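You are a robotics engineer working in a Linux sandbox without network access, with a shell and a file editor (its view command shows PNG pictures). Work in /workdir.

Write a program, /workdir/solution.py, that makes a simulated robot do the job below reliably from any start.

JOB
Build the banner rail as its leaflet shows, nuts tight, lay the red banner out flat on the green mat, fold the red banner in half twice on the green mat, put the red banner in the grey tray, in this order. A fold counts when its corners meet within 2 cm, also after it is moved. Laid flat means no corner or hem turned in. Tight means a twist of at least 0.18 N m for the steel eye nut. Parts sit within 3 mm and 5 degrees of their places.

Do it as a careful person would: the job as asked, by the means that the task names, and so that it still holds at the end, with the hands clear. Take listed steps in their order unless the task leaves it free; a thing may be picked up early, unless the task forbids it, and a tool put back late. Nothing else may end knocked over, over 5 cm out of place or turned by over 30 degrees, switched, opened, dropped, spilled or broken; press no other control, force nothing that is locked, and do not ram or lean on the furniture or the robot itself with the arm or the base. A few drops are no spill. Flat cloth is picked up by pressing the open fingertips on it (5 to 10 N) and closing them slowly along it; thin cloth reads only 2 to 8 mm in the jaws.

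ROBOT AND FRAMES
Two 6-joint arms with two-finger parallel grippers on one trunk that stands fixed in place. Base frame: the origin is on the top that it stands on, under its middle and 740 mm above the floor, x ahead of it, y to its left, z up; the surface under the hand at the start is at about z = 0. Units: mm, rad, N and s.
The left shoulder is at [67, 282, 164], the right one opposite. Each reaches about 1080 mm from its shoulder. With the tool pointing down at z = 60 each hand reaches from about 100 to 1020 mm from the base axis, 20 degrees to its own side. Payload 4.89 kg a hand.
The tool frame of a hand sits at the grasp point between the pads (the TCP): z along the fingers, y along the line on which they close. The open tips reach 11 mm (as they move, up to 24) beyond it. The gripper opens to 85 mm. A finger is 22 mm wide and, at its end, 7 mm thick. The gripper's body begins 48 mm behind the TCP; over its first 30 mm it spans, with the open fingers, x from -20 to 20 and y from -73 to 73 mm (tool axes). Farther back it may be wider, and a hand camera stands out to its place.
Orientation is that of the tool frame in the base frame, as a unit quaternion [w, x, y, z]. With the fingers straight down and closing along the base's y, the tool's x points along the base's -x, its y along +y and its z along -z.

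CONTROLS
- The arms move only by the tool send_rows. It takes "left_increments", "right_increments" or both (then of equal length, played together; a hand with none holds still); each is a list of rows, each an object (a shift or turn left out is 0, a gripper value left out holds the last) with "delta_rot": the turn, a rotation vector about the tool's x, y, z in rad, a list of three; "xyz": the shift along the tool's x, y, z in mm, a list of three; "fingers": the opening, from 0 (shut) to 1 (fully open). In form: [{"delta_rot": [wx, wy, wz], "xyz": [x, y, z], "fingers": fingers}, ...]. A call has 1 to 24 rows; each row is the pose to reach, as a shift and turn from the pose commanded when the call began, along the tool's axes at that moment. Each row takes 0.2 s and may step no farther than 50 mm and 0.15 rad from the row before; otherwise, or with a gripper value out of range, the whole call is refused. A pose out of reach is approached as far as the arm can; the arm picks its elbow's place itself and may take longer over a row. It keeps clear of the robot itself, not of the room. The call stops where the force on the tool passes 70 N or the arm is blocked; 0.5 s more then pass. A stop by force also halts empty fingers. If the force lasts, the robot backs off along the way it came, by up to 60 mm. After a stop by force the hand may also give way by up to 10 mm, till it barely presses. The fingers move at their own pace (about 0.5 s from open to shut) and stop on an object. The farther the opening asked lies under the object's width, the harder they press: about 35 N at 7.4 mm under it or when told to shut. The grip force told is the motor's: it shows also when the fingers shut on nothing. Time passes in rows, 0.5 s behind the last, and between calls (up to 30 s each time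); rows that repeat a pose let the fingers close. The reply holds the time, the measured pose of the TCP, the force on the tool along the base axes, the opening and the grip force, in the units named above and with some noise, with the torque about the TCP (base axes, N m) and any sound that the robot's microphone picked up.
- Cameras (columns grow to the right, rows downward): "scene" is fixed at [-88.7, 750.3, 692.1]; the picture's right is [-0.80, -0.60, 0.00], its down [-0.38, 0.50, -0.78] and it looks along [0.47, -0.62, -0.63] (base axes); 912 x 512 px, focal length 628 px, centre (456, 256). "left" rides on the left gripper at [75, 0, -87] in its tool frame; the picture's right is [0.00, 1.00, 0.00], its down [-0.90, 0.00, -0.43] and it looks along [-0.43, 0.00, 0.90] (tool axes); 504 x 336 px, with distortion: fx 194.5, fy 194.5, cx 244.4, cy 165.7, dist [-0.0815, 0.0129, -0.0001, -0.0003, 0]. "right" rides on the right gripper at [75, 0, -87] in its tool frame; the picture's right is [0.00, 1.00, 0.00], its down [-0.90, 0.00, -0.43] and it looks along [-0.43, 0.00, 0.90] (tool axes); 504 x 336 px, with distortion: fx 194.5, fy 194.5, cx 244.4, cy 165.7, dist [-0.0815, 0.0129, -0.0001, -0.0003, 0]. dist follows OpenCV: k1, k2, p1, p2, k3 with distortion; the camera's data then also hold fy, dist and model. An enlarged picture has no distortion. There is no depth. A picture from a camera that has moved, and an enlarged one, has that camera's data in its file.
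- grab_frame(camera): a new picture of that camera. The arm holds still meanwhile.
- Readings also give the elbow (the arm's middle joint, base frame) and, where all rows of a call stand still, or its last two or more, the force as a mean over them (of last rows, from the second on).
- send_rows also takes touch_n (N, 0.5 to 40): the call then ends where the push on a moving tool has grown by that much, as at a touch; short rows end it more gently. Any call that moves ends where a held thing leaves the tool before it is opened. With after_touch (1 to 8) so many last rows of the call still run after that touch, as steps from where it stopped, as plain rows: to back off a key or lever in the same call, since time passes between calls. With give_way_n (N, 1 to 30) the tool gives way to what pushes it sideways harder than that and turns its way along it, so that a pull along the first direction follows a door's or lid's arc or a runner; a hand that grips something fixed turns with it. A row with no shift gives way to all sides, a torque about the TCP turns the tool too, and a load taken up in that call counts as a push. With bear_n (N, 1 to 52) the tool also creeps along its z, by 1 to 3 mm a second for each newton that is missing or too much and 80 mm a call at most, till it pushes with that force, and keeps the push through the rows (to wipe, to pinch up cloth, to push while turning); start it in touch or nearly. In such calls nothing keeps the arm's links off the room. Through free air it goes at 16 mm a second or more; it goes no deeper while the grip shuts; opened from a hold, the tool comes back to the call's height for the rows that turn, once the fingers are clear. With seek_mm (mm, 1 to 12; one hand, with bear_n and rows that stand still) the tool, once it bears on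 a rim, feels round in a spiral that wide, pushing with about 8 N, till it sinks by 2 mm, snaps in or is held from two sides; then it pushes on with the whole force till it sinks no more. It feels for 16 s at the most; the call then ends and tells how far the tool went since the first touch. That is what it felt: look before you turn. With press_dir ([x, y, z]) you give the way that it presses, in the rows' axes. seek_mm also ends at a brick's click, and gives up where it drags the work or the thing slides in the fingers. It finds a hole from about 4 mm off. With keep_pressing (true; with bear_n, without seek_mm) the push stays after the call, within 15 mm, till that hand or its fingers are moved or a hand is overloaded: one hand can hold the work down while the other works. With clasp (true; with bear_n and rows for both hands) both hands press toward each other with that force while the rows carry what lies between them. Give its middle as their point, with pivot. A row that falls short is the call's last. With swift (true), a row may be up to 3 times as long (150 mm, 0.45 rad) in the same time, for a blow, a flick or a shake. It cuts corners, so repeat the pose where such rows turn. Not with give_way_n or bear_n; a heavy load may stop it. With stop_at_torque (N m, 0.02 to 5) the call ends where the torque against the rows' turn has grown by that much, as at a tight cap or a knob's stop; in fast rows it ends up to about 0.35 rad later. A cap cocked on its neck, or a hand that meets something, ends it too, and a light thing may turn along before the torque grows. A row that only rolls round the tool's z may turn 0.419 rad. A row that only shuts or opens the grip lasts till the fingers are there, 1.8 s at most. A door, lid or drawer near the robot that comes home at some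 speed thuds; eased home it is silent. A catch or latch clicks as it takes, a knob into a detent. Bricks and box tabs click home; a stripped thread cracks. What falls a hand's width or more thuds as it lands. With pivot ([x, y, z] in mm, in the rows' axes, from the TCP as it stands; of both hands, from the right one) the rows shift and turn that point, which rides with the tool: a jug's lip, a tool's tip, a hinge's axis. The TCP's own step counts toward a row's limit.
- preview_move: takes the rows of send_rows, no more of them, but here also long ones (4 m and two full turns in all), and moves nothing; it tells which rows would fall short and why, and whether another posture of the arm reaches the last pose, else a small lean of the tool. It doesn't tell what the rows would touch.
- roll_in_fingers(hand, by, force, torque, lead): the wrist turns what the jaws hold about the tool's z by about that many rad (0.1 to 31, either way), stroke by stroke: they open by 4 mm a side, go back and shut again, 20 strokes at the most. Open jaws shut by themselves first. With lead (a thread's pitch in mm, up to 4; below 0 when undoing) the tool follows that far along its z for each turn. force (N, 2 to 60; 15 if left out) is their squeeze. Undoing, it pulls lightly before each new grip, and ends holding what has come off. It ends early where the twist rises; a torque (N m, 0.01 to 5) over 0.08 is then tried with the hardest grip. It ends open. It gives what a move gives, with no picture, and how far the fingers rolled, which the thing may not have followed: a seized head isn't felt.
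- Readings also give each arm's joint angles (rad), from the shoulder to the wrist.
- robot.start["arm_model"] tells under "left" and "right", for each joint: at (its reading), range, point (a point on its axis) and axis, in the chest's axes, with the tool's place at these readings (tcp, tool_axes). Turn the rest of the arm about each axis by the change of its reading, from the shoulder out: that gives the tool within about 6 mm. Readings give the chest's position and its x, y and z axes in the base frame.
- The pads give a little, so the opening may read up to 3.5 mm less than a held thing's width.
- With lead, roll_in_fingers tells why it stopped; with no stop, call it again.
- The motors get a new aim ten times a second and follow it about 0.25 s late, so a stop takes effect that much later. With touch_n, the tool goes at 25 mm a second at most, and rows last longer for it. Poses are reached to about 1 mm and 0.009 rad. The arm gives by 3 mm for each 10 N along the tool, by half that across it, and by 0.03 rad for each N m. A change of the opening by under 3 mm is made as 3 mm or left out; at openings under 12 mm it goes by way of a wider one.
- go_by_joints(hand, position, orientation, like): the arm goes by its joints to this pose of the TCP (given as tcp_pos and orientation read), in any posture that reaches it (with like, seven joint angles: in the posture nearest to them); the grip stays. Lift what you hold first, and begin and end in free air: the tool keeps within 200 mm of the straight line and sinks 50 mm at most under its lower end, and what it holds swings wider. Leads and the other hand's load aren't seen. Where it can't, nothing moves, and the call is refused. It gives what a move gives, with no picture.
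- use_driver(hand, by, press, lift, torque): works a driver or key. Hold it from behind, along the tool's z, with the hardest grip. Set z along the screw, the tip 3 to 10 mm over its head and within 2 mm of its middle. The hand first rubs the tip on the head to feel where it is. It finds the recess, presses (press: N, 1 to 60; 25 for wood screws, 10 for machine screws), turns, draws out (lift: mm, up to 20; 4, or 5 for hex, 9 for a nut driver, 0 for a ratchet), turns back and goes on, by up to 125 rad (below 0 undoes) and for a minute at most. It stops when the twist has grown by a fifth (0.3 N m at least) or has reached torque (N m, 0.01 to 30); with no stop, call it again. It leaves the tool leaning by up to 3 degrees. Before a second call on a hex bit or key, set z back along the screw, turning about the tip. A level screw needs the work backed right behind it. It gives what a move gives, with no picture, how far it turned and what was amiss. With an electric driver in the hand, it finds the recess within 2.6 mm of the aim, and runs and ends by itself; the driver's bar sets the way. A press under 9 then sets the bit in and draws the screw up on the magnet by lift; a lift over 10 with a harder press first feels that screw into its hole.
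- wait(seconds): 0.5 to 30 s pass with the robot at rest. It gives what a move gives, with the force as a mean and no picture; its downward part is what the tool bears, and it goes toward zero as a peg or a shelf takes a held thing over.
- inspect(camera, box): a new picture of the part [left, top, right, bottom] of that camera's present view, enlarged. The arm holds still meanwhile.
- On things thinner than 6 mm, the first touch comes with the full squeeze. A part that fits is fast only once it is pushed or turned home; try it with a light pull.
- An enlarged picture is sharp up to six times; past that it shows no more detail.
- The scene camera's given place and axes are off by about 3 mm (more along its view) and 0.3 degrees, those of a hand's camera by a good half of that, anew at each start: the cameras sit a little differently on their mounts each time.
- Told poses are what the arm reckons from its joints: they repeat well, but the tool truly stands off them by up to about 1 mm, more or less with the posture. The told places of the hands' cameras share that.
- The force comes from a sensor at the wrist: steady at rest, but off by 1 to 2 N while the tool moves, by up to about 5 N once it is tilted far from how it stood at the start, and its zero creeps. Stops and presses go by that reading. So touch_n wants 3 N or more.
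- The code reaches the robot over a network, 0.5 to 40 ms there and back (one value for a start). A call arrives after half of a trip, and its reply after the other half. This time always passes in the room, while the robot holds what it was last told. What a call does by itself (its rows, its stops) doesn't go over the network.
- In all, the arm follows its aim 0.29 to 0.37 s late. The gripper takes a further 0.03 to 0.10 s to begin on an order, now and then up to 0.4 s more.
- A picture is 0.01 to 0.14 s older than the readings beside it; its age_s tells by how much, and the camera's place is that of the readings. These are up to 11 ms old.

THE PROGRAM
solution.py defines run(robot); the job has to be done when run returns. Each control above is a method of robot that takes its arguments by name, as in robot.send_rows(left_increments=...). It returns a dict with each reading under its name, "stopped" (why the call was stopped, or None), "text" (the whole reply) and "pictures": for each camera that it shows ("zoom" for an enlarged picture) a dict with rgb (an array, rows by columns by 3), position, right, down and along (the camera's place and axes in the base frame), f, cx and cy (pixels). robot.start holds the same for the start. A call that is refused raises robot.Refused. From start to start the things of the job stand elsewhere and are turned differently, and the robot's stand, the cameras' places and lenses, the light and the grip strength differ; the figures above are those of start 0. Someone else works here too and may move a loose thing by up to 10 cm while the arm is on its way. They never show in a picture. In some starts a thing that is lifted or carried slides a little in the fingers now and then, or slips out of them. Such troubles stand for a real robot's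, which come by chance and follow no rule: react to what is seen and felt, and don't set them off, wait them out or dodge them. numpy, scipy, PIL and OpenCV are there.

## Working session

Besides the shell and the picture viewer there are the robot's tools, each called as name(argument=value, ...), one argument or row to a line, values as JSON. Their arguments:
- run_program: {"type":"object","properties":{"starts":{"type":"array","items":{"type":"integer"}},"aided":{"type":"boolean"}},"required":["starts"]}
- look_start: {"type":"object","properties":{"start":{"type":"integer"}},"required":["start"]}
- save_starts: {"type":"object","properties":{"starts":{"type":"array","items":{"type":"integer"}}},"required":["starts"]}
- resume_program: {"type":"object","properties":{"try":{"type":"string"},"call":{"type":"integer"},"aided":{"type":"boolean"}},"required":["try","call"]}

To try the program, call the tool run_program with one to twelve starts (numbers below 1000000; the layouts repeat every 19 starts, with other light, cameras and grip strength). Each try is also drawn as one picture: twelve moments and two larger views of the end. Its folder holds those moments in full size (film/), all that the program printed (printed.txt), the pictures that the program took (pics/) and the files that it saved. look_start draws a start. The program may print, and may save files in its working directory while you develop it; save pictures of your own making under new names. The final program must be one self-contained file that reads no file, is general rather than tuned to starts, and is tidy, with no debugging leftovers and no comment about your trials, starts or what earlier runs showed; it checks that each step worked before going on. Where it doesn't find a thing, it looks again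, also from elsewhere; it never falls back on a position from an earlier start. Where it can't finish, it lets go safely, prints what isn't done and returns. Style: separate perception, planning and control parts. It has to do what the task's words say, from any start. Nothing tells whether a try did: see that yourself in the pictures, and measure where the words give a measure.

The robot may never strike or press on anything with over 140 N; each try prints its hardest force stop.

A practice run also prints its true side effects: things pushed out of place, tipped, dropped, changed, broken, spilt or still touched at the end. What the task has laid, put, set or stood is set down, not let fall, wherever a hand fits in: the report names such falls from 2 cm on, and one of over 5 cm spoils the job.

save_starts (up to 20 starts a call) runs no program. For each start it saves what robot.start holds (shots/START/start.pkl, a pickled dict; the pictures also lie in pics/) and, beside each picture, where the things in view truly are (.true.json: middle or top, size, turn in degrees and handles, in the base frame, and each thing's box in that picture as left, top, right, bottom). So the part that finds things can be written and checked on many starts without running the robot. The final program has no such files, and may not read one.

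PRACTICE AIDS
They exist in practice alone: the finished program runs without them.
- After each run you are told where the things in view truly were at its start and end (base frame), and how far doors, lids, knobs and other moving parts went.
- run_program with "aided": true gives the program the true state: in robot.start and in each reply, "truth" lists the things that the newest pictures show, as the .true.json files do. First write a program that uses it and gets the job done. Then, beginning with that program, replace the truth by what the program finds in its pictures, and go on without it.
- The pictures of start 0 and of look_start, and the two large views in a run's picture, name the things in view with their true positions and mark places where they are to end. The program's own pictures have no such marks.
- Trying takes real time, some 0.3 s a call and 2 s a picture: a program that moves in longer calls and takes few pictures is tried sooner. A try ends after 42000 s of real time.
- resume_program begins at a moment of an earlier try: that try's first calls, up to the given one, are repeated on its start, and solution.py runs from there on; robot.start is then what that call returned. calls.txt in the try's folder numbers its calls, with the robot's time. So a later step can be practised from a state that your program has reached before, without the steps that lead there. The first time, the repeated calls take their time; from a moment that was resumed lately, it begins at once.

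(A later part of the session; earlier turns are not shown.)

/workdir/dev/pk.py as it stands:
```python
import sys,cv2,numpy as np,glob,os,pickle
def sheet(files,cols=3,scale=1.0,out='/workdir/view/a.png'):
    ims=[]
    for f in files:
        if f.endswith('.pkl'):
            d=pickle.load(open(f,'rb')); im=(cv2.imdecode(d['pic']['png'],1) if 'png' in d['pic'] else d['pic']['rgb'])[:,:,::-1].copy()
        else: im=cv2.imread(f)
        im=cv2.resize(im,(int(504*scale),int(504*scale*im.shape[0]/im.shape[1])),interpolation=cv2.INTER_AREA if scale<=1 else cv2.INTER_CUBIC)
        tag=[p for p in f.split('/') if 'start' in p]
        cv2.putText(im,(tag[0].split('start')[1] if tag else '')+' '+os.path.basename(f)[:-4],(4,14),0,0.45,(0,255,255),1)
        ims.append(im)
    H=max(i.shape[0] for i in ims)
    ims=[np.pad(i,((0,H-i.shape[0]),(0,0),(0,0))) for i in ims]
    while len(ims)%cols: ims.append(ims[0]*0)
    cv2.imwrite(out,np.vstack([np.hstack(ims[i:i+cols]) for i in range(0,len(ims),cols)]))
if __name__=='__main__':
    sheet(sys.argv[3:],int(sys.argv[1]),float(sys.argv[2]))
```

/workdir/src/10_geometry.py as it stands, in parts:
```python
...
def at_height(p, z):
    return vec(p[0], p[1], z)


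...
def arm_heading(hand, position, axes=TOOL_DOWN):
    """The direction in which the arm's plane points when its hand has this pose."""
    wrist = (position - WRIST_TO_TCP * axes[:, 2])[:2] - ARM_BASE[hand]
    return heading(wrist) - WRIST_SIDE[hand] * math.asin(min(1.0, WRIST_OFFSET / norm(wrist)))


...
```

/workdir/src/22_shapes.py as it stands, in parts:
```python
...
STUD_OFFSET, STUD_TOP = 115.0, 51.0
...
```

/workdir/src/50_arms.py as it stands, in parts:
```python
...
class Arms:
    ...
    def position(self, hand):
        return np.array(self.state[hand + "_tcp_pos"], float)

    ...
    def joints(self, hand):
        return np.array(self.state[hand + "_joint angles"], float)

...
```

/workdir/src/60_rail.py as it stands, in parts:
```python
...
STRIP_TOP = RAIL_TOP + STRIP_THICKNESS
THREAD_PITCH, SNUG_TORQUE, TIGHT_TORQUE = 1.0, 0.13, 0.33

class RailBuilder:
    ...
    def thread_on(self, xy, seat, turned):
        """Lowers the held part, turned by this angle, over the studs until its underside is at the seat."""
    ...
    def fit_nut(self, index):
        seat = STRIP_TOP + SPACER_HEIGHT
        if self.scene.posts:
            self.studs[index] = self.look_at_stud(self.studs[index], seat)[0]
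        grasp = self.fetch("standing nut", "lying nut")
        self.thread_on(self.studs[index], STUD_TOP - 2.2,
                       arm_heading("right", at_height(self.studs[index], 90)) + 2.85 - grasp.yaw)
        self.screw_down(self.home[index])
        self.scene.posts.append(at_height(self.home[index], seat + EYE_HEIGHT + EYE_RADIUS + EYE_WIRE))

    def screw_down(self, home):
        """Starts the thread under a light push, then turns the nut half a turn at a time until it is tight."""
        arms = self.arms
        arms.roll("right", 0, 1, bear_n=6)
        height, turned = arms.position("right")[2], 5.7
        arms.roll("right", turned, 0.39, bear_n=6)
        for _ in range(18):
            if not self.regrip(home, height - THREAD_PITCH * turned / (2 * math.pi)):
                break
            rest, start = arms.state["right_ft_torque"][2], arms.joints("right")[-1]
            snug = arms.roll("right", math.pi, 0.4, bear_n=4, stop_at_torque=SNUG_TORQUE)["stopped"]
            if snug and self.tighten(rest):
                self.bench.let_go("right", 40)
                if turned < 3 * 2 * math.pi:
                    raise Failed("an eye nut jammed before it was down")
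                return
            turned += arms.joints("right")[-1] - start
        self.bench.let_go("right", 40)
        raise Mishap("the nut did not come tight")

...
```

View /workdir/view/a.png

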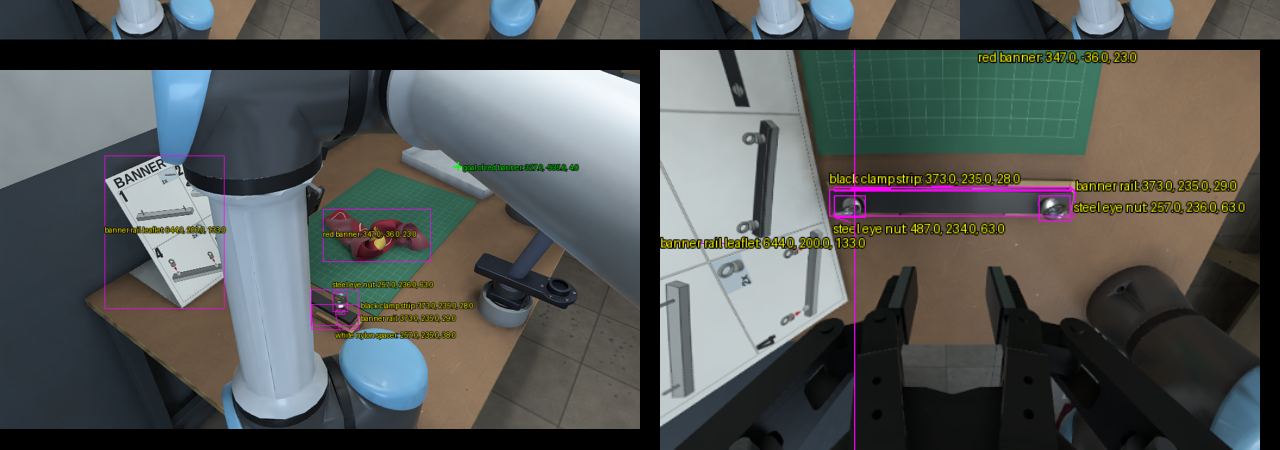

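```bash
cd /workdir && python - <<'E'
p='/workdir/src/60_rail.py'; s=open(p).read()
s=s.replace('''        self.thread_on(self.studs[index], STUD_TOP - 2.2,
                       arm_heading("right", at_height(self.studs[index], 90)) + 2.85 - grasp.yaw)
''','''        wound = arm_heading("right", at_height(self.studs[index], 90)) + WRIST_RANGE
        yaw = wound - (wound - self.scene.rail.angle - THREAD_OVERRUN) % math.pi
        self.thread_on(self.studs[index], STUD_TOP - 2.2, yaw - grasp.yaw)
''')
s=s.replace('''        height, turned = arms.position("right")[2], 5.7
''','''        height, turned = arms.position("right")[2], WRIST_RANGE - arms.joints("right")[-1]
''')
s=s.replace('''THREAD_PITCH, SNUG_TORQUE''','''WRIST_RANGE = 2.85
THREAD_OVERRUN = 0.28  # the thread takes whole half turns and this much more; the eyes end along the rail
THREAD_PITCH, SNUG_TORQUE''')
open(p,'w').write(s)
E
sed -n 1,118p dev/e3.py | cut -c1-210; ls runs/005* -d; ls runs/006_start0 | head -60 | tr '\n' ' '
```

```text
WIDE=[100,0,390,190]
def close_rows(a,hs,opening,mode,z):
    tr={}
    for h in hs:
        q=at_height(a.position(h),z[h]); R=a.axes(h); x=R[:,0]
        if mode=='fast':
            tr[h]=[(q,R,opening),(q,R,opening),(q+UP*.5,R,0)]
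        elif mode=='wig':
            n=5
            tr[h]=[(q,R,opening)]+[(q+UP*1.2*k/n+x*(0.6 if k%2 else -0.6),R,opening*(1-k/n)) for k in range(1,n+1)]+[(q+UP*1.2,R,0)]
        elif mode=='rise':
            n=4
            tr[h]=[(q,R,opening)]+[(q+UP*1.2*k/n+x*(0.6 if k%2 else -0.6),R,opening+(12-opening)*k/n) for k in range(1,n+1)]+[(q+UP*2.2,R,0),(q+UP*2.8,R,0)]
        tr[h]+=[(q+UP*6,R,0),(q+UP*14,R,0)]
    return tr
def pinch(a,T,opening=44,mode=None,tag=''):
    mode=mode or random.choice(['fast','wig','rise'])
    a.follow([{h:(at_height(p,110),tool(y),opening) for h,(p,y) in T.items()},{h:(at_height(p,36),) for h,(p,y) in T.items()}],step=90,swing=0.3)
    z={}
    for h,(p,y) in T.items():
        a.move(h,at_height(p,15),touch_n=4); st(a,h,'touch'); z[h]=a.position(h)[2]-2.0
    t=a.state['time_s']
    a.play(close_rows(a,list(T),opening,mode,z))
    for h in T: st(a,h,f'pinch {tag} {mode} {opening} dt={a.state["time_s"]-t:.1f}')
    a.follow([{h:(a.position(h)+UP*30,None,0) for h in T}],step=15)
    for h in T: st(a,h,f'lifted {tag} {mode} {opening}')
    return {h:a.width(h)>0.8 for h in T}
def view(a,M,tag):
    a.follow([{h:(at_height(a.position(h),max(150,a.position(h)[2])),) for h in HANDS},{'left':(vec(330,330,330),tool(0),85),'right':(vec(M[0]-20,M[1],370),tool(0),85)}],step=100,swing=0.3)
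    r=snap(a,'right',tag,WIDE); log(tag,corners(r)[2]['own_corners'],corners(r)[2]['lies_open'],corners(r)[2]['top_z']); return r
def stretch(a,limit,force=2.5):
    for i in range(12):
        pl,pr=a.position('left'),a.position('right'); u=unit(pl-pr); d=norm(pl-pr)
        f=(a.force('right')-a.force('left'))@u/2
        log('stretch',round(d),round(f,1))
        if f>force or d>=limit-1: break
        s=min(limit-d,24 if f<1 else 10)/2
        a.follow([{'left':(pl+u*s,),'right':(pr-u*s,)}])
    return d
def release(a,hs,opening=45):
    a.follow([dict({h:(None,None,opening) for h in hs},rows=1),{h:(a.position(h)+UP*60,) for h in hs}])
def run(robot):
    try: go(robot)
    except Exception: log(traceback.format_exc())
    log('real',time.time()-Rec.t0)
def go(robot):
    a=Arms(robot)
    a.follow([{'left':(vec(330,330,350),tool(0)),'right':(vec(330,-100,360),tool(0))}],step=100)
    r=snap(a,'right','pile',WIDE); M=np.array(thing(r,'green mat')[0]['top'])
    k=2
    for i in range(4):
        C,c,_=corners(r); u=unit((c-C[k])[:2]); op=random.choice([44,56])
        if pinch(a,{'right':(C[k][:2]+u*(30+4*i),wrap(heading(u),math.pi))},op,tag='A')['right']: break
        r=view(a,M,'pile')
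    else: return
    a.follow([{'right':(vec(M[0],M[1]+110,520),tool(0))}],step=60,swing=0.2); st(a,'right','up')
    a.follow([{'right':(vec(M[0],M[1]+100,470),)},{'right':(vec(M[0],M[1]-60,370),)},{'right':(vec(M[0],M[1]-230,230),),'left':(vec(M[0]-20,M[1]+90,260),tool(0))}]); st(a,'right','trail')
    for i in range(4):
        r=snap(a,'left','trail',WIDE); C,c,t=corners(r)
        u=unit((a.position('right')-C[0])[:2]); op=random.choice([38,50])
        if pinch(a,{'left':(C[0][:2]+u*(26+4*i),wrap(heading(u),math.pi))},op,tag='C')['left']: break
        a.move('left',vec(M[0]-20,M[1]+90,260),tool(0),85,step=100,swing=0.3)
    else: return
    def both(x,d,z,yl=None,yr=None): return {'left':(vec(M[0]+x,M[1]+d/2,z),None if yl is None else tool(yl)),'right':(vec(M[0]+x,M[1]-d/2,z),None if yr is None else tool(yr))}
    a.follow([both(-90,380,280,None,math.pi/2)],swing=0.2)
    d=stretch(a,440,1.5)
    a.follow([both(-110,d,225),both(-20,d,160),both(110,d,40)]); st(a,'left','laid')
    release(a,HANDS)
    r=view(a,M,'diag')
    for lay in range(3):
        C,c,t=corners(r)
        if t['lies_open']>0.93 and C[:,2].max()<8: break
        pairs=[(0,3),(1,2)]
        if lay: pr_=min(pairs,key=lambda p:C[list(p),0].mean())
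        else: pr_=random.choice(pairs)
        il,ir=sorted(pr_,key=lambda i:-C[i,1])
        T={};flip={}
        for h,i in (('left',il),('right',ir)):
            n1,n2=unit((C[(i+1)%4]-C[i])[:2]),unit((C[(i-1)%4]-C[i])[:2]); u=unit(n1+n2)
            want=(1 if h=='left' else -1)*math.pi/4
            y=heading(-u)
            flip[h]=abs(wrap(y))>2.0
            T[h]=(C[i][:2]+u*28,wrap(y+math.pi) if flip[h] else y)
        log('lay',lay,pr_,T,flip)
        ok=pinch(a,T,44,tag='L%d'%lay)
        if all(ok.values()):
            yl=math.pi/4-(math.pi if flip['left'] else 0); yr=-math.pi/4+(math.pi if flip['right'] else 0)
            y0={h:T[h][1] for h in HANDS}
            a.follow([{h:(at_height(a.position(h),170),tool((y0[h]+y)/2)) for h,y in zip(HANDS,(yl,yr))},both(-130,320,310,yl,yr)],swing=0.25)
            d=stretch(a,380,2.0)
            snap(a,'scene','hang')
            a.follow([both(-150,d,262),both(-60,d,190),both(30,d,100),both(105,d,36)]); st(a,'left','laid')
        release(a,HANDS)
        r=view(a,M,'flat%d'%lay)
    C,c,t=corners(r)
    if t['lies_open']<0.85: return
    var=random.choice(['P1','P2','P3','P4','P1t','P4t'])
    idx=sorted(range(4),key=lambda i:C[i,0]); near=sorted(idx[:2],key=lambda i:-C[i,1]); far=sorted(idx[2:],key=lambda i:-C[i,1])
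    ex=unit((C[far].mean(0)-C[near].mean(0))[:2]); ey=across(ex); y0=heading(ex)
    T={};G={}
    for h,s,i,j in zip(HANDS,(1,-1),far,near):
        if var[:2]=='P1': off=(19,19); y=y0+s*math.pi/4
        if var[:2]=='P2': off=(13,13); y=y0-s*math.pi/4
        if var[:2]=='P3': off=(18,18); y=y0-s*math.pi/2
        if var[:2]=='P4': off=(10,26); y=y0
        T[h]=(C[i][:2]-ex*off[0]-s*ey*off[1],y); G[h]=C[j][:2]+ex*off[0]-s*ey*off[1]
    ok=pinch(a,T,44,tag='F'+var)
    if all(ok.values()):
        tilt=0.9 if var.endswith('t') else 0
        S=[]
        for f,z in ((0.15,85),(0.35,120),(0.55,125),(0.8,90),(1.0,38)):
            S.append({h:(at_height(T[h][0]+(G[h]-T[h][0])*f,z),turn(np.r_[-ey,0]*-tilt*f*-1)@tool(T[h][1])) for h in HANDS})
        a.follow(S,step=35); st(a,'left','folded')
        log('held',corners(a.state)[2]['own_corners'])
        snap(a,'left','foldheld')
    release(a,HANDS)
    r=view(a,M,'fold'+var); C=corners(r)[0]
    log('RESULT',var,[(C[i]-C[j]).tolist() for i,j in zip(far,near)])
runs/005_start0
runs/005_start1
runs/005_start14
runs/005_start18
runs/005_start2
runs/005_start4
001_pile.pkl 002_trail.pkl 003_diag.pkl 004_hang.pkl 005_flat0.pkl 006_flat1.pkl 007_flat2.pkl 008_foldheld.pkl 009_foldP2.pkl calls.txt film film.png log.txt pics printed.txt solution.py 
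```

```bash
cd /workdir && python dev/pk.py 4 0.72 runs/006_start0/00[1235679]_*.pkl runs/006_start0/004_hang.pkl runs/005_start{1,2,4,14}/*_diag.pkl 2>&1 | tail -1; ls runs/005_start1 runs/006_start* -d | tr '\n' ' '; ls runs/005_start1 | tr '\n' ' '
```

```text
FileNotFoundError: [Errno 2] No such file or directory: 'runs/005_start2/*_diag.pkl'
runs/005_start1 runs/006_start0 runs/006_start1 runs/006_start14 runs/006_start18 runs/006_start2 runs/006_start3 runs/006_start4 runs/006_start5 runs/006_start6 runs/006_start7 runs/006_start8 runs/006_start9 001_pile.pkl 002_trail.pkl 003_diag.pkl 004_diagL.pkl 005_laid.pkl calls.txt film film.png pics printed.txt solution.py 
```

View /workdir/view/a.png

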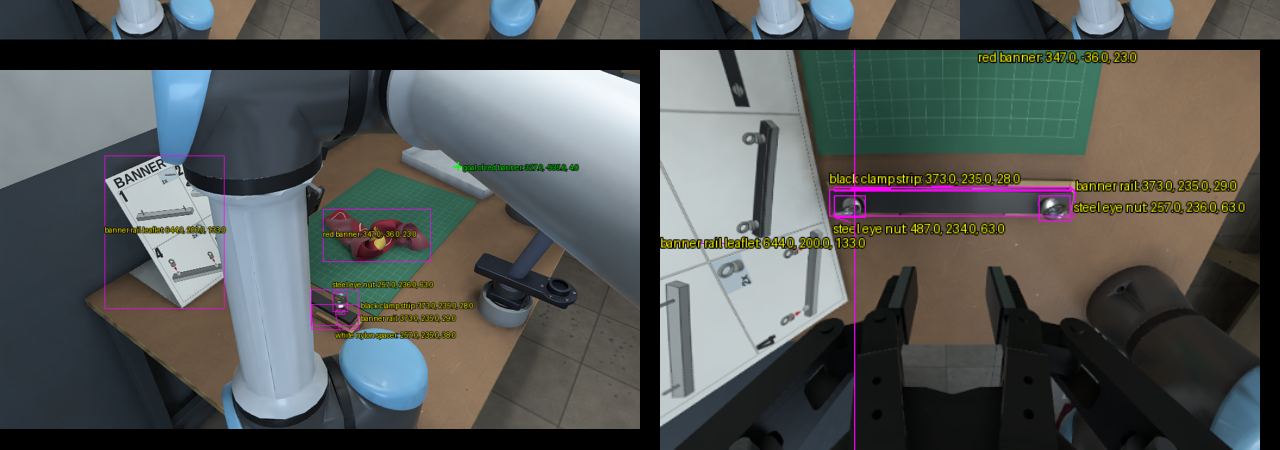

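```bash
cd /workdir && python dev/pk.py 4 0.72 runs/006_start0/00[1235679]_*.pkl $(ls runs/006_start{2,4}/001_pile.pkl runs/006_start*/*_diag.pkl runs/005_start*/*_diag.pkl | grep -v start0/ | head -9)
```

```text
(no output)
```

View /workdir/view/a.png

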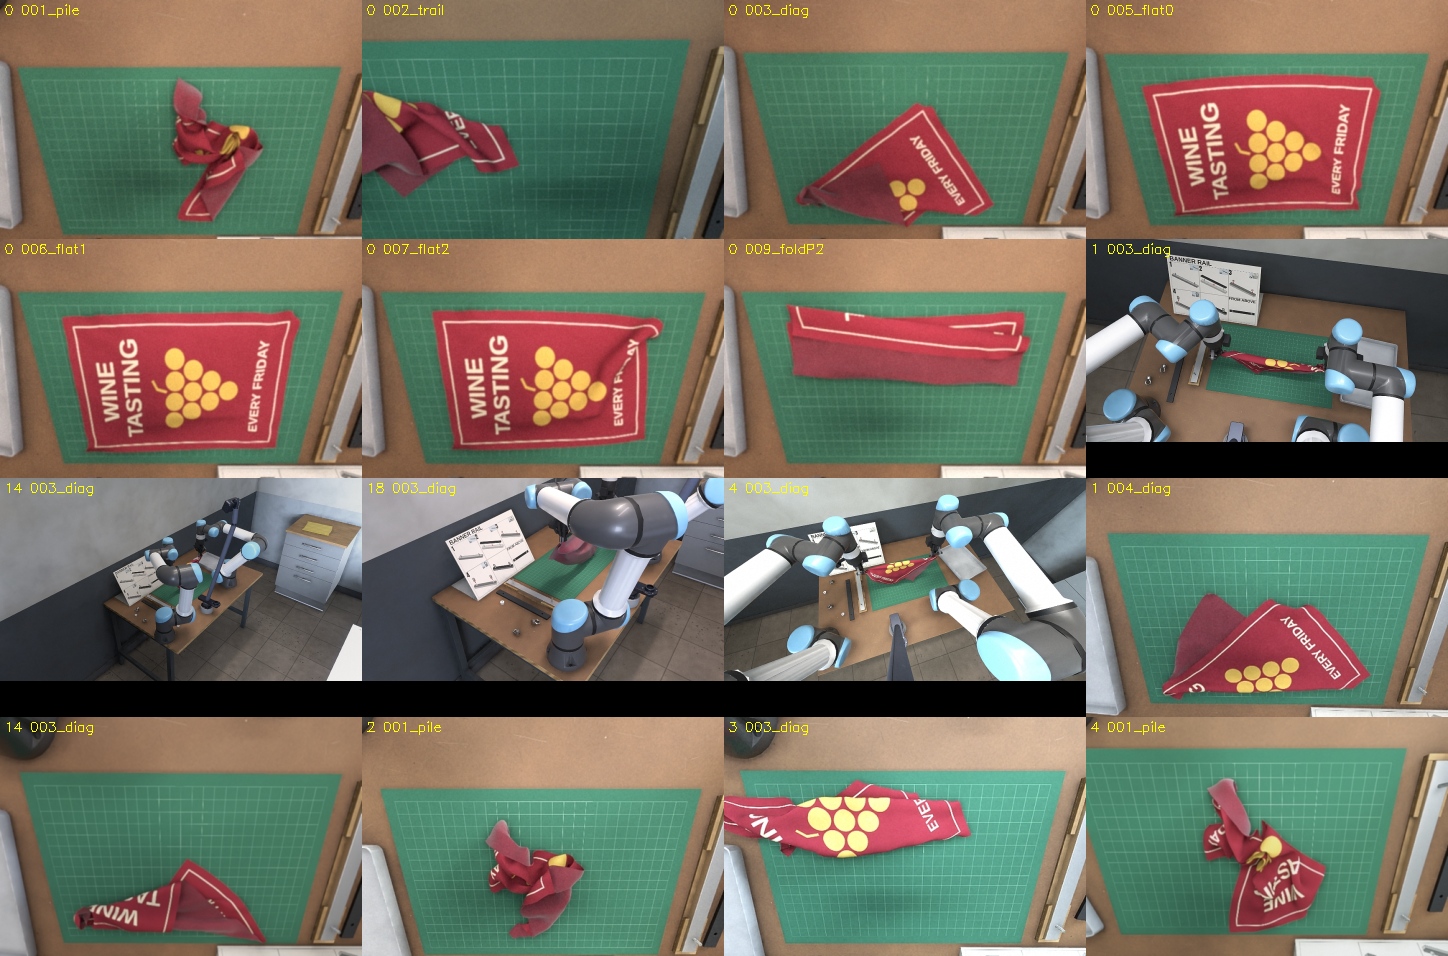

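```bash
cd /workdir && ls && ls src dev runs | head -150 && wc -l src/*.py dev/*.py
```

```text
dev
pics
runs
shots
solution.py
src
start0
view
dev:
base0.py
build.sh
devlib.py
e2.py
e3.py
e4.py
e5.py
e6.py
e7.py
e8.py
e9.py
hooks.py
lib.py
pk.py
r1.py
r2.py
sheet.py
st.py
t1.py
t2.py
t3.py
t4.py
t5.py
t6.py
t7.py
t8.py
t9.py

runs:
002_start0
003_start0
004_start0
004_start1
004_start4
005_start0
005_start1
005_start14
005_start18
005_start2
005_start4
006_start0
006_start1
006_start14
006_start18
006_start2
006_start3
006_start4
006_start5
006_start6
006_start7
006_start8
006_start9
007_start0
008_start0
009_start0
009_start12
009_start13
009_start5
010_start0
011_start0
012_start10
012_start12
012_start13
012_start14
012_start16
012_start2
012_start5
012_start6
012_start7
012_start8
013_start0
013_start12
013_start2
013_start6
014_start0
014_start10
014_start12
014_start2
014_start3
014_start5
014_start6
014_start8
015_start0
016_start0
016_start10
016_start12
016_start13
016_start16
016_start6
016_start8

src:
10_geometry.py
20_vision.py
22_shapes.py
24_find.py
40_grasps.py
50_arms.py
52_eyes.py
60_rail.py
   121 src/10_geometry.py
   233 src/20_vision.py
    98 src/22_shapes.py
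   141 src/24_find.py
   119 src/40_grasps.py
   132 src/50_arms.py
    84 src/52_eyes.py
   419 src/60_rail.py
    53 dev/base0.py
    35 dev/devlib.py
    34 dev/e2.py
   118 dev/e3.py
    26 dev/e4.py
    50 dev/e5.py
    76 dev/e6.py
    14 dev/e7.py
    17 dev/e8.py
    34 dev/e9.py
    73 dev/hooks.py
    31 dev/lib.py
    17 dev/pk.py
     9 dev/r1.py
    15 dev/r2.py
    15 dev/sheet.py
    13 dev/st.py
    18 dev/t1.py
    22 dev/t2.py
    11 dev/t3.py
    10 dev/t4.py
    14 dev/t5.py
     6 dev/t6.py
    20 dev/t7.py
    13 dev/t8.py
    30 dev/t9.py
  2121 total
```

```bash
cd /workdir && cat src/10_geometry.py src/20_vision.py
```

```text
import math
from collections import namedtuple

import cv2
import numpy as np
from scipy import ndimage, optimize
from scipy.spatial.transform import Rotation

# ======================================================================================
# Geometry
# ======================================================================================

UP = np.array([0.0, 0.0, 1.0])
TOOL_DOWN = np.diag([-1.0, 1.0, -1.0])
HANDS = ("left", "right")


class Failed(Exception):
    """A step of the job cannot be completed."""


class Mishap(Exception):
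    """An attempt went wrong; another one may succeed."""


def vec(*values):
    return np.array(values, float)


def unit(v):
    v = np.asarray(v, float)
    return v / max(np.linalg.norm(v), 1e-9)


def norm(v):
    return float(np.linalg.norm(v))


def at_height(p, z):
    return vec(p[0], p[1], z)


def heading(v):
    return math.atan2(v[1], v[0])


def direction(angle):
    return vec(math.cos(angle), math.sin(angle))


def across(v):
    return vec(-v[1], v[0])


def wrap(angle, period=2 * math.pi):
    return (angle + period / 2) % period - period / 2


def turn(rotvec):
    return Rotation.from_rotvec(rotvec).as_matrix()


def rotvec_of(matrix):
    return Rotation.from_matrix(matrix).as_rotvec()


def tool(yaw=0.0, pitch=0.0):
    """Tool axes, fingers down. The camera faces along yaw; pitch > 0 leans the hand that way."""
    return turn([0, 0, yaw]) @ turn([0, pitch, 0]) @ TOOL_DOWN


def other(hand):
    return "right" if hand == "left" else "left"


# The arms: base axes, the side on which the wrist is set off, and link lengths.
ARM_BASE = {"left": vec(60, 420), "right": vec(60, -420)}
WRIST_SIDE = {"left": -1.0, "right": 1.0}
WRIST_OFFSET, WRIST_TO_TCP = 133.0, 242.0


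def finger_reach(opening):
    """How far the fingertips stand beyond the TCP."""
    return 24.0 - 13.0 * (opening / 85.0) ** 2.5


def arm_heading(hand, position, axes=TOOL_DOWN):
    """The direction in which the arm's plane points when its hand has this pose."""
    wrist = (position - WRIST_TO_TCP * axes[:, 2])[:2] - ARM_BASE[hand]
    return heading(wrist) - WRIST_SIDE[hand] * math.asin(min(1.0, WRIST_OFFSET / norm(wrist)))


def split_yaw(axes):
    """Returns yaw and lean (a rotation vector) with axes = Rz(yaw) turn(lean) TOOL_DOWN."""
    _, _, z, w = Rotation.from_matrix(axes @ TOOL_DOWN).as_quat()
    yaw = wrap(2 * math.atan2(z, w))
    return yaw, rotvec_of(turn([0, 0, -yaw]) @ axes @ TOOL_DOWN)


def wrist_roll(hand, position, axes):
    return wrap(split_yaw(axes)[0] - arm_heading(hand, position, axes))


def swing_path(hand, start, end, count=12):
    """Poses between two poses that circle the arm's base and keep the wrist within its range."""
    ends = []
    for p, r in (start, end):
        offset = p[:2] - ARM_BASE[hand]
        bearing = wrap(heading(offset) + WRIST_SIDE[hand] * 0.6) - WRIST_SIDE[hand] * 0.6
        facing = bearing + wrap(arm_heading(hand, p, r) - bearing)
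        ends.append(np.r_[bearing, norm(offset), p[2], facing + wrist_roll(hand, p, r), split_yaw(r)[1]])
    poses = []
    for k in range(1, count + 1):
        v = ends[0] + (ends[1] - ends[0]) * k / count
        poses.append((at_height(ARM_BASE[hand] + v[1] * direction(v[0]), v[2]),
                      turn([0, 0, v[3]]) @ turn(v[4:]) @ TOOL_DOWN))
    return poses


def leveled(axes):
    return tool(split_yaw(axes)[0])

# ======================================================================================
# Perception: cameras, top views and outline fitting
# ======================================================================================

FINGER_LINE = 0.13
TABLE_WARMTH, WARMTH_SPAN = 0.43, 0.48


def hue(rgb):
    """About 0 for grey and for the table, below -0.5 for the mat, above 0.3 for the banner."""
    logs = np.log(rgb.astype(np.float32) + 4)
    return logs[..., 0] + logs[..., 2] - 2 * logs[..., 1]


def warmth(rgb):
    logs = np.log(rgb.astype(np.float32) + 4)
    return logs[..., 0] - logs[..., 2]


def lightness(rgb):
    return np.log(rgb.astype(np.float32).mean(-1) + 4)


def disc(radius):
    size = 2 * max(1, int(round(radius))) + 1
    return cv2.getStructuringElement(cv2.MORPH_ELLIPSE, (size, size))


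def morph(mask, operation, radius):
    return cv2.morphologyEx(mask.astype(np.uint8), operation, disc(radius)) > 0


def largest(mask):
    labels, count = ndimage.label(mask)
    return labels == 1 + np.bincount(labels.ravel(), minlength=2)[1:].argmax() if count else mask


def hull(mask):
    filled = np.zeros(mask.shape, np.uint8)
    if mask.any():
        cv2.fillConvexPoly(filled, cv2.convexHull(np.argwhere(mask)[:, ::-1].astype(np.int32)), 1)
    return filled > 0


class View:
    """A picture with its camera; mount corrects the told camera pose (shift, turn; camera axes)."""

    def __init__(self, picture, mount=np.zeros(6)):
        self.picture = picture
        self.rgb = np.asarray(picture["rgb"])[:, :, :3]
        told = np.array([picture["right"], picture["down"], picture["along"]], float).T
        self.eye = np.array(picture["position"], float) + told @ mount[:3]
        self.axes = told @ turn(mount[3:])
        self.focal = vec(picture["f"], picture.get("fy", picture["f"]))
        self.centre = vec(picture["cx"], picture["cy"]) - 0.5
        self.radial = np.array(picture.get("dist", [0, 0]), float)[:2]
        self.tensors = {}

    def project(self, points):
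        local = (np.asarray(points, float) - self.eye) @ self.axes
        xy = local[..., :2] / np.maximum(local[..., 2:], 1.0)
        r2 = np.minimum((xy ** 2).sum(-1, keepdims=True), 9.0)
        return xy * (1 + self.radial[0] * r2 + self.radial[1] * r2 ** 2) * self.focal + self.centre

    def scale(self, point):
        """Pixels to a millimetre at this point."""
        return self.focal[0] / max(1.0, (np.asarray(point, float) - self.eye) @ self.axes[:, 2])

    def shows(self, pixels, margin=1.0):
        """Which pixels lie in the picture and above the hand's own fingers."""
        height, width = self.rgb.shape[:2]
        bottom = min(height - 1, self.centre[1] + FINGER_LINE * self.focal[1])
        return ((pixels[..., 0] >= margin) & (pixels[..., 0] <= width - 1 - margin)
                & (pixels[..., 1] >= margin) & (pixels[..., 1] <= bottom - margin))

    def edge_strength(self, pixels, normals, blur):
        """How clearly (0 to 1) the picture has an edge across the normals at these pixels."""
        blur = round(blur, 1)
        if blur not in self.tensors:
            image = np.log(self.rgb.astype(np.float32) + 25.0)
            gx, gy = (ndimage.gaussian_filter(image, (blur, blur, 0), order=order) * (2.5 * blur)
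                      for order in ((0, 1, 0), (1, 0, 0)))
            self.tensors[blur] = [(a * b).mean(2) for a, b in ((gx, gx), (gx, gy), (gy, gy))]
        where = [pixels[..., 1], pixels[..., 0]]
        xx, xy, yy = (ndimage.map_coordinates(t, where, order=1) for t in self.tensors[blur])
        nx, ny = normals[..., 0], normals[..., 1]
        over = np.maximum(xx * nx * nx + 2 * xy * nx * ny + yy * ny * ny, 0)
        strength = np.maximum(np.sqrt(over) - np.sqrt(np.maximum(xx + yy - over, 0)), 0)
        return strength / (strength + 0.15)


class Plan:
    """A picture laid out on a level plane; columns run along angle, rows across it."""

    def __init__(self, view, centre, half, z, pitch, angle=0.0):
        self.view, self.z, self.pitch = view, z, pitch
        self.basis = np.array([direction(angle), across(direction(angle))])
        count = np.round(np.ones(2) * half / pitch).astype(int)
        self.origin = np.asarray(centre[:2], float) - (count * pitch) @ self.basis
        self.xy = self.point(np.stack(np.meshgrid(*(np.arange(2 * n + 1) for n in count)), -1))
        pixels = view.project(np.dstack([self.xy, np.full(self.xy.shape[:2], z)])).astype(np.float32)
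        shrink = pitch * view.scale(at_height(centre, z))
        source = cv2.GaussianBlur(view.rgb, (0, 0), 0.4 * shrink) if shrink > 1.5 else view.rgb
        self.rgb = cv2.remap(source, pixels[..., 0], pixels[..., 1], cv2.INTER_LINEAR,
                             borderMode=cv2.BORDER_REPLICATE)
        self.seen = view.shows(pixels)

    def colours(self):
        """Hue, greyness (0 on the table, 1 on grey things) and lightness over that of the table."""
        rgb = cv2.GaussianBlur(self.rgb, (0, 0), 0.7)
        hues, warm, light = hue(rgb), warmth(rgb), lightness(rgb)
        table = self.seen & (np.abs(hues) < 0.2) & (np.abs(warm - TABLE_WARMTH) < 0.2)
        if table.sum() < 200:
            return hues, (TABLE_WARMTH - warm) / WARMTH_SPAN, light - np.median(light)
        return (hues - np.median(hues[table]), (np.median(warm[table]) - warm) / WARMTH_SPAN,
                light - np.median(light[table]))

    def point(self, pixels):
        return self.origin + (np.asarray(pixels, float) * self.pitch) @ self.basis

    def pixel(self, points):
        return (np.asarray(points, float)[..., :2] - self.origin) @ self.basis.T / self.pitch

    def cast(self, points):
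        """The pixels at which points above or below the plane appear."""
        rays = np.asarray(points, float) - self.view.eye
        ground = self.view.eye + rays * (self.z - self.view.eye[2]) / rays[..., 2:]
        return np.round(self.pixel(ground)).astype(np.int32)


def arc(centre, u, v, angles):
    """Points and tangents of a circle spanned by the radii u and v."""
    c, s = np.cos(angles)[:, None], np.sin(angles)[:, None]
    return np.hstack([centre + c * u + s * v, (c * v - s * u) / norm(u)])


def line(a, b, gap=1.0):
    shares = np.linspace(0.05, 0.95, max(2, int(norm(b - a) / gap)))[:, None]
    return np.hstack([a + shares * (b - a), np.tile(unit(b - a), (len(shares), 1))])


def circle(centre, axis, radius, gap=1.0):
    u = unit(np.cross(axis, vec(0.3, 0.9, 0.1))) * radius
    return arc(centre, u, np.cross(axis, u), np.linspace(0, 2 * math.pi, int(6.3 * radius / gap), endpoint=False))


def cylinder(eye, foot, top, radius, bore=0.0, gap=1.0):
    """The visible edges of a cylinder, as points with tangents."""
    near, far = (top, foot) if (eye - top) @ (top - foot) > (eye - foot) @ (foot - top) else (foot, top)
    axis = unit(near - far)
    side = unit(np.cross(axis, eye - near)) * radius
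    front = np.cross(side, axis)
    half = np.linspace(-1.5, 1.5, int(3 * radius / gap))
    slant = norm(np.cross(axis, unit(eye - near)))
    edges = [circle(near, axis, radius, gap), arc(far, front, side, half)]
    edges += [line(far + s, near + s, gap / max(slant, 0.05)) for s in (side, -side)]
    if bore and slant < 0.97:
        edges.append(circle(near, axis, bore, gap))
    return np.vstack(edges)


def outline_score(view, edges, blur, shifts=np.zeros((1, 2))):
    """The mean edge strength along the edges, for each level shift of them."""
    middle = edges[:, :3].mean(0)
    pixels = view.project(edges[:, :3])
    run = view.project(edges[:, :3] + 0.2 * edges[:, 3:]) - pixels
    normals = run[:, ::-1] * (1, -1) / np.maximum(np.linalg.norm(run, axis=1, keepdims=True), 1e-6)
    moves = view.project(middle + np.pad(shifts, ((0, 0), (0, 1)))) - view.project(middle)
    blur = max(0.9, blur * view.scale(middle))
    return view.edge_strength(pixels + moves[:, None], normals, blur).mean(1)


class Sighting:
    """Where a thing was seen: its place on the table, its heading and how well the outline fitted."""

    def __init__(self, xy, angle, score=1.0, kind="", floor=0.0):
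        self.xy, self.angle, self.score, self.kind, self.floor = np.asarray(xy, float), angle, score, kind, floor


def fit_outline(view, shape, xy, reach, angles=(0.0,), blur=0.8):
    """Searches round xy, and over the angles, for the pose at which shape(eye, xy, angle) fits best."""
    ticks = np.arange(-reach, reach + 0.01, 1.3 * blur)
    shifts = np.stack(np.meshgrid(ticks, ticks), -1).reshape(-1, 2)
    leads = []
    for angle in angles:
        scores = outline_score(view, shape(view.eye, xy, angle)[::2], blur, shifts)
        leads.append((scores.max(), *(xy + shifts[scores.argmax()]), angle))
    free = 3 if len(angles) > 1 else 2
    best = None
    for lead in sorted(leads, reverse=True)[:3]:
        pose = np.array(lead[1:])
        for width in (blur, 0.25):
            def misfit(change):
                x, y, angle = pose + np.pad(change, (0, 3 - free))
                return -outline_score(view, shape(view.eye, vec(x, y), angle), width)[0]
            steps = np.vstack([np.zeros(free), np.diag(vec(1, 1, 0.07)[:free] * width)])
            found = optimize.minimize(misfit, steps[0], method="Nelder-Mead",
                                      options={"initial_simplex": steps, "xatol": 0.02, "fatol": 1e-3, "maxfev": 70})
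            pose[:free] += found.x
        if best is None or -found.fun > best.score:
            best = Sighting(pose[:2], pose[2], -found.fun)
    return best


def peak(scores):
    """The column and row of the highest score, to a fraction of a pixel."""
    row, column = np.unravel_index(scores[1:-1, 1:-1].argmax(), np.array(scores.shape) - 2)
    place = []
    for first, (a, b, c) in ((column, scores[row + 1, column:column + 3]), (row, scores[row:row + 3, column + 1])):
        place.append(first + 1 + np.clip((a - c) / (2 * min(a - 2 * b + c, -1e-9)), -1, 1))
    return np.array(place)


def calibrate_mount(pictures, spot):
    """The camera mount error that makes pictures of one patterned spot agree, and their disagreement."""
    def pattern(view, half):
        grey = np.log(Plan(view, spot, half, spot[2], 0.2).rgb.astype(np.float32).sum(2) + 30)
        return cv2.GaussianBlur(grey, (0, 0), 1.5) - cv2.GaussianBlur(grey, (0, 0), 6)

    def misfit(values):
        mount, point = values[:6], at_height(values[6:], spot[2])
        views = [View(picture, mount) for picture in pictures]
        errors = [(view.project(point) - pixel) / view.scale(point) / 0.15 for view, pixel in zip(views, pixels)]
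        return np.r_[np.ravel(errors), mount[:3] / 2.0, mount[3:] / 0.003]

    told = [View(picture) for picture in pictures]
    template, pixels = pattern(told[0], 15), []
    for view in told:
        shift = peak(cv2.matchTemplate(pattern(view, 24), template, cv2.TM_CCOEFF_NORMED)) * 0.2 - 9
        pixels.append(view.project(spot + at_height(shift, 0)))
    found = optimize.least_squares(misfit, np.r_[np.zeros(6), spot[:2]], x_scale=[1, 1, 1, 0.003, 0.003, 0.003, 1, 1])
    return found.x[:6], 0.15 * np.abs(found.fun[:-6]).max()
```

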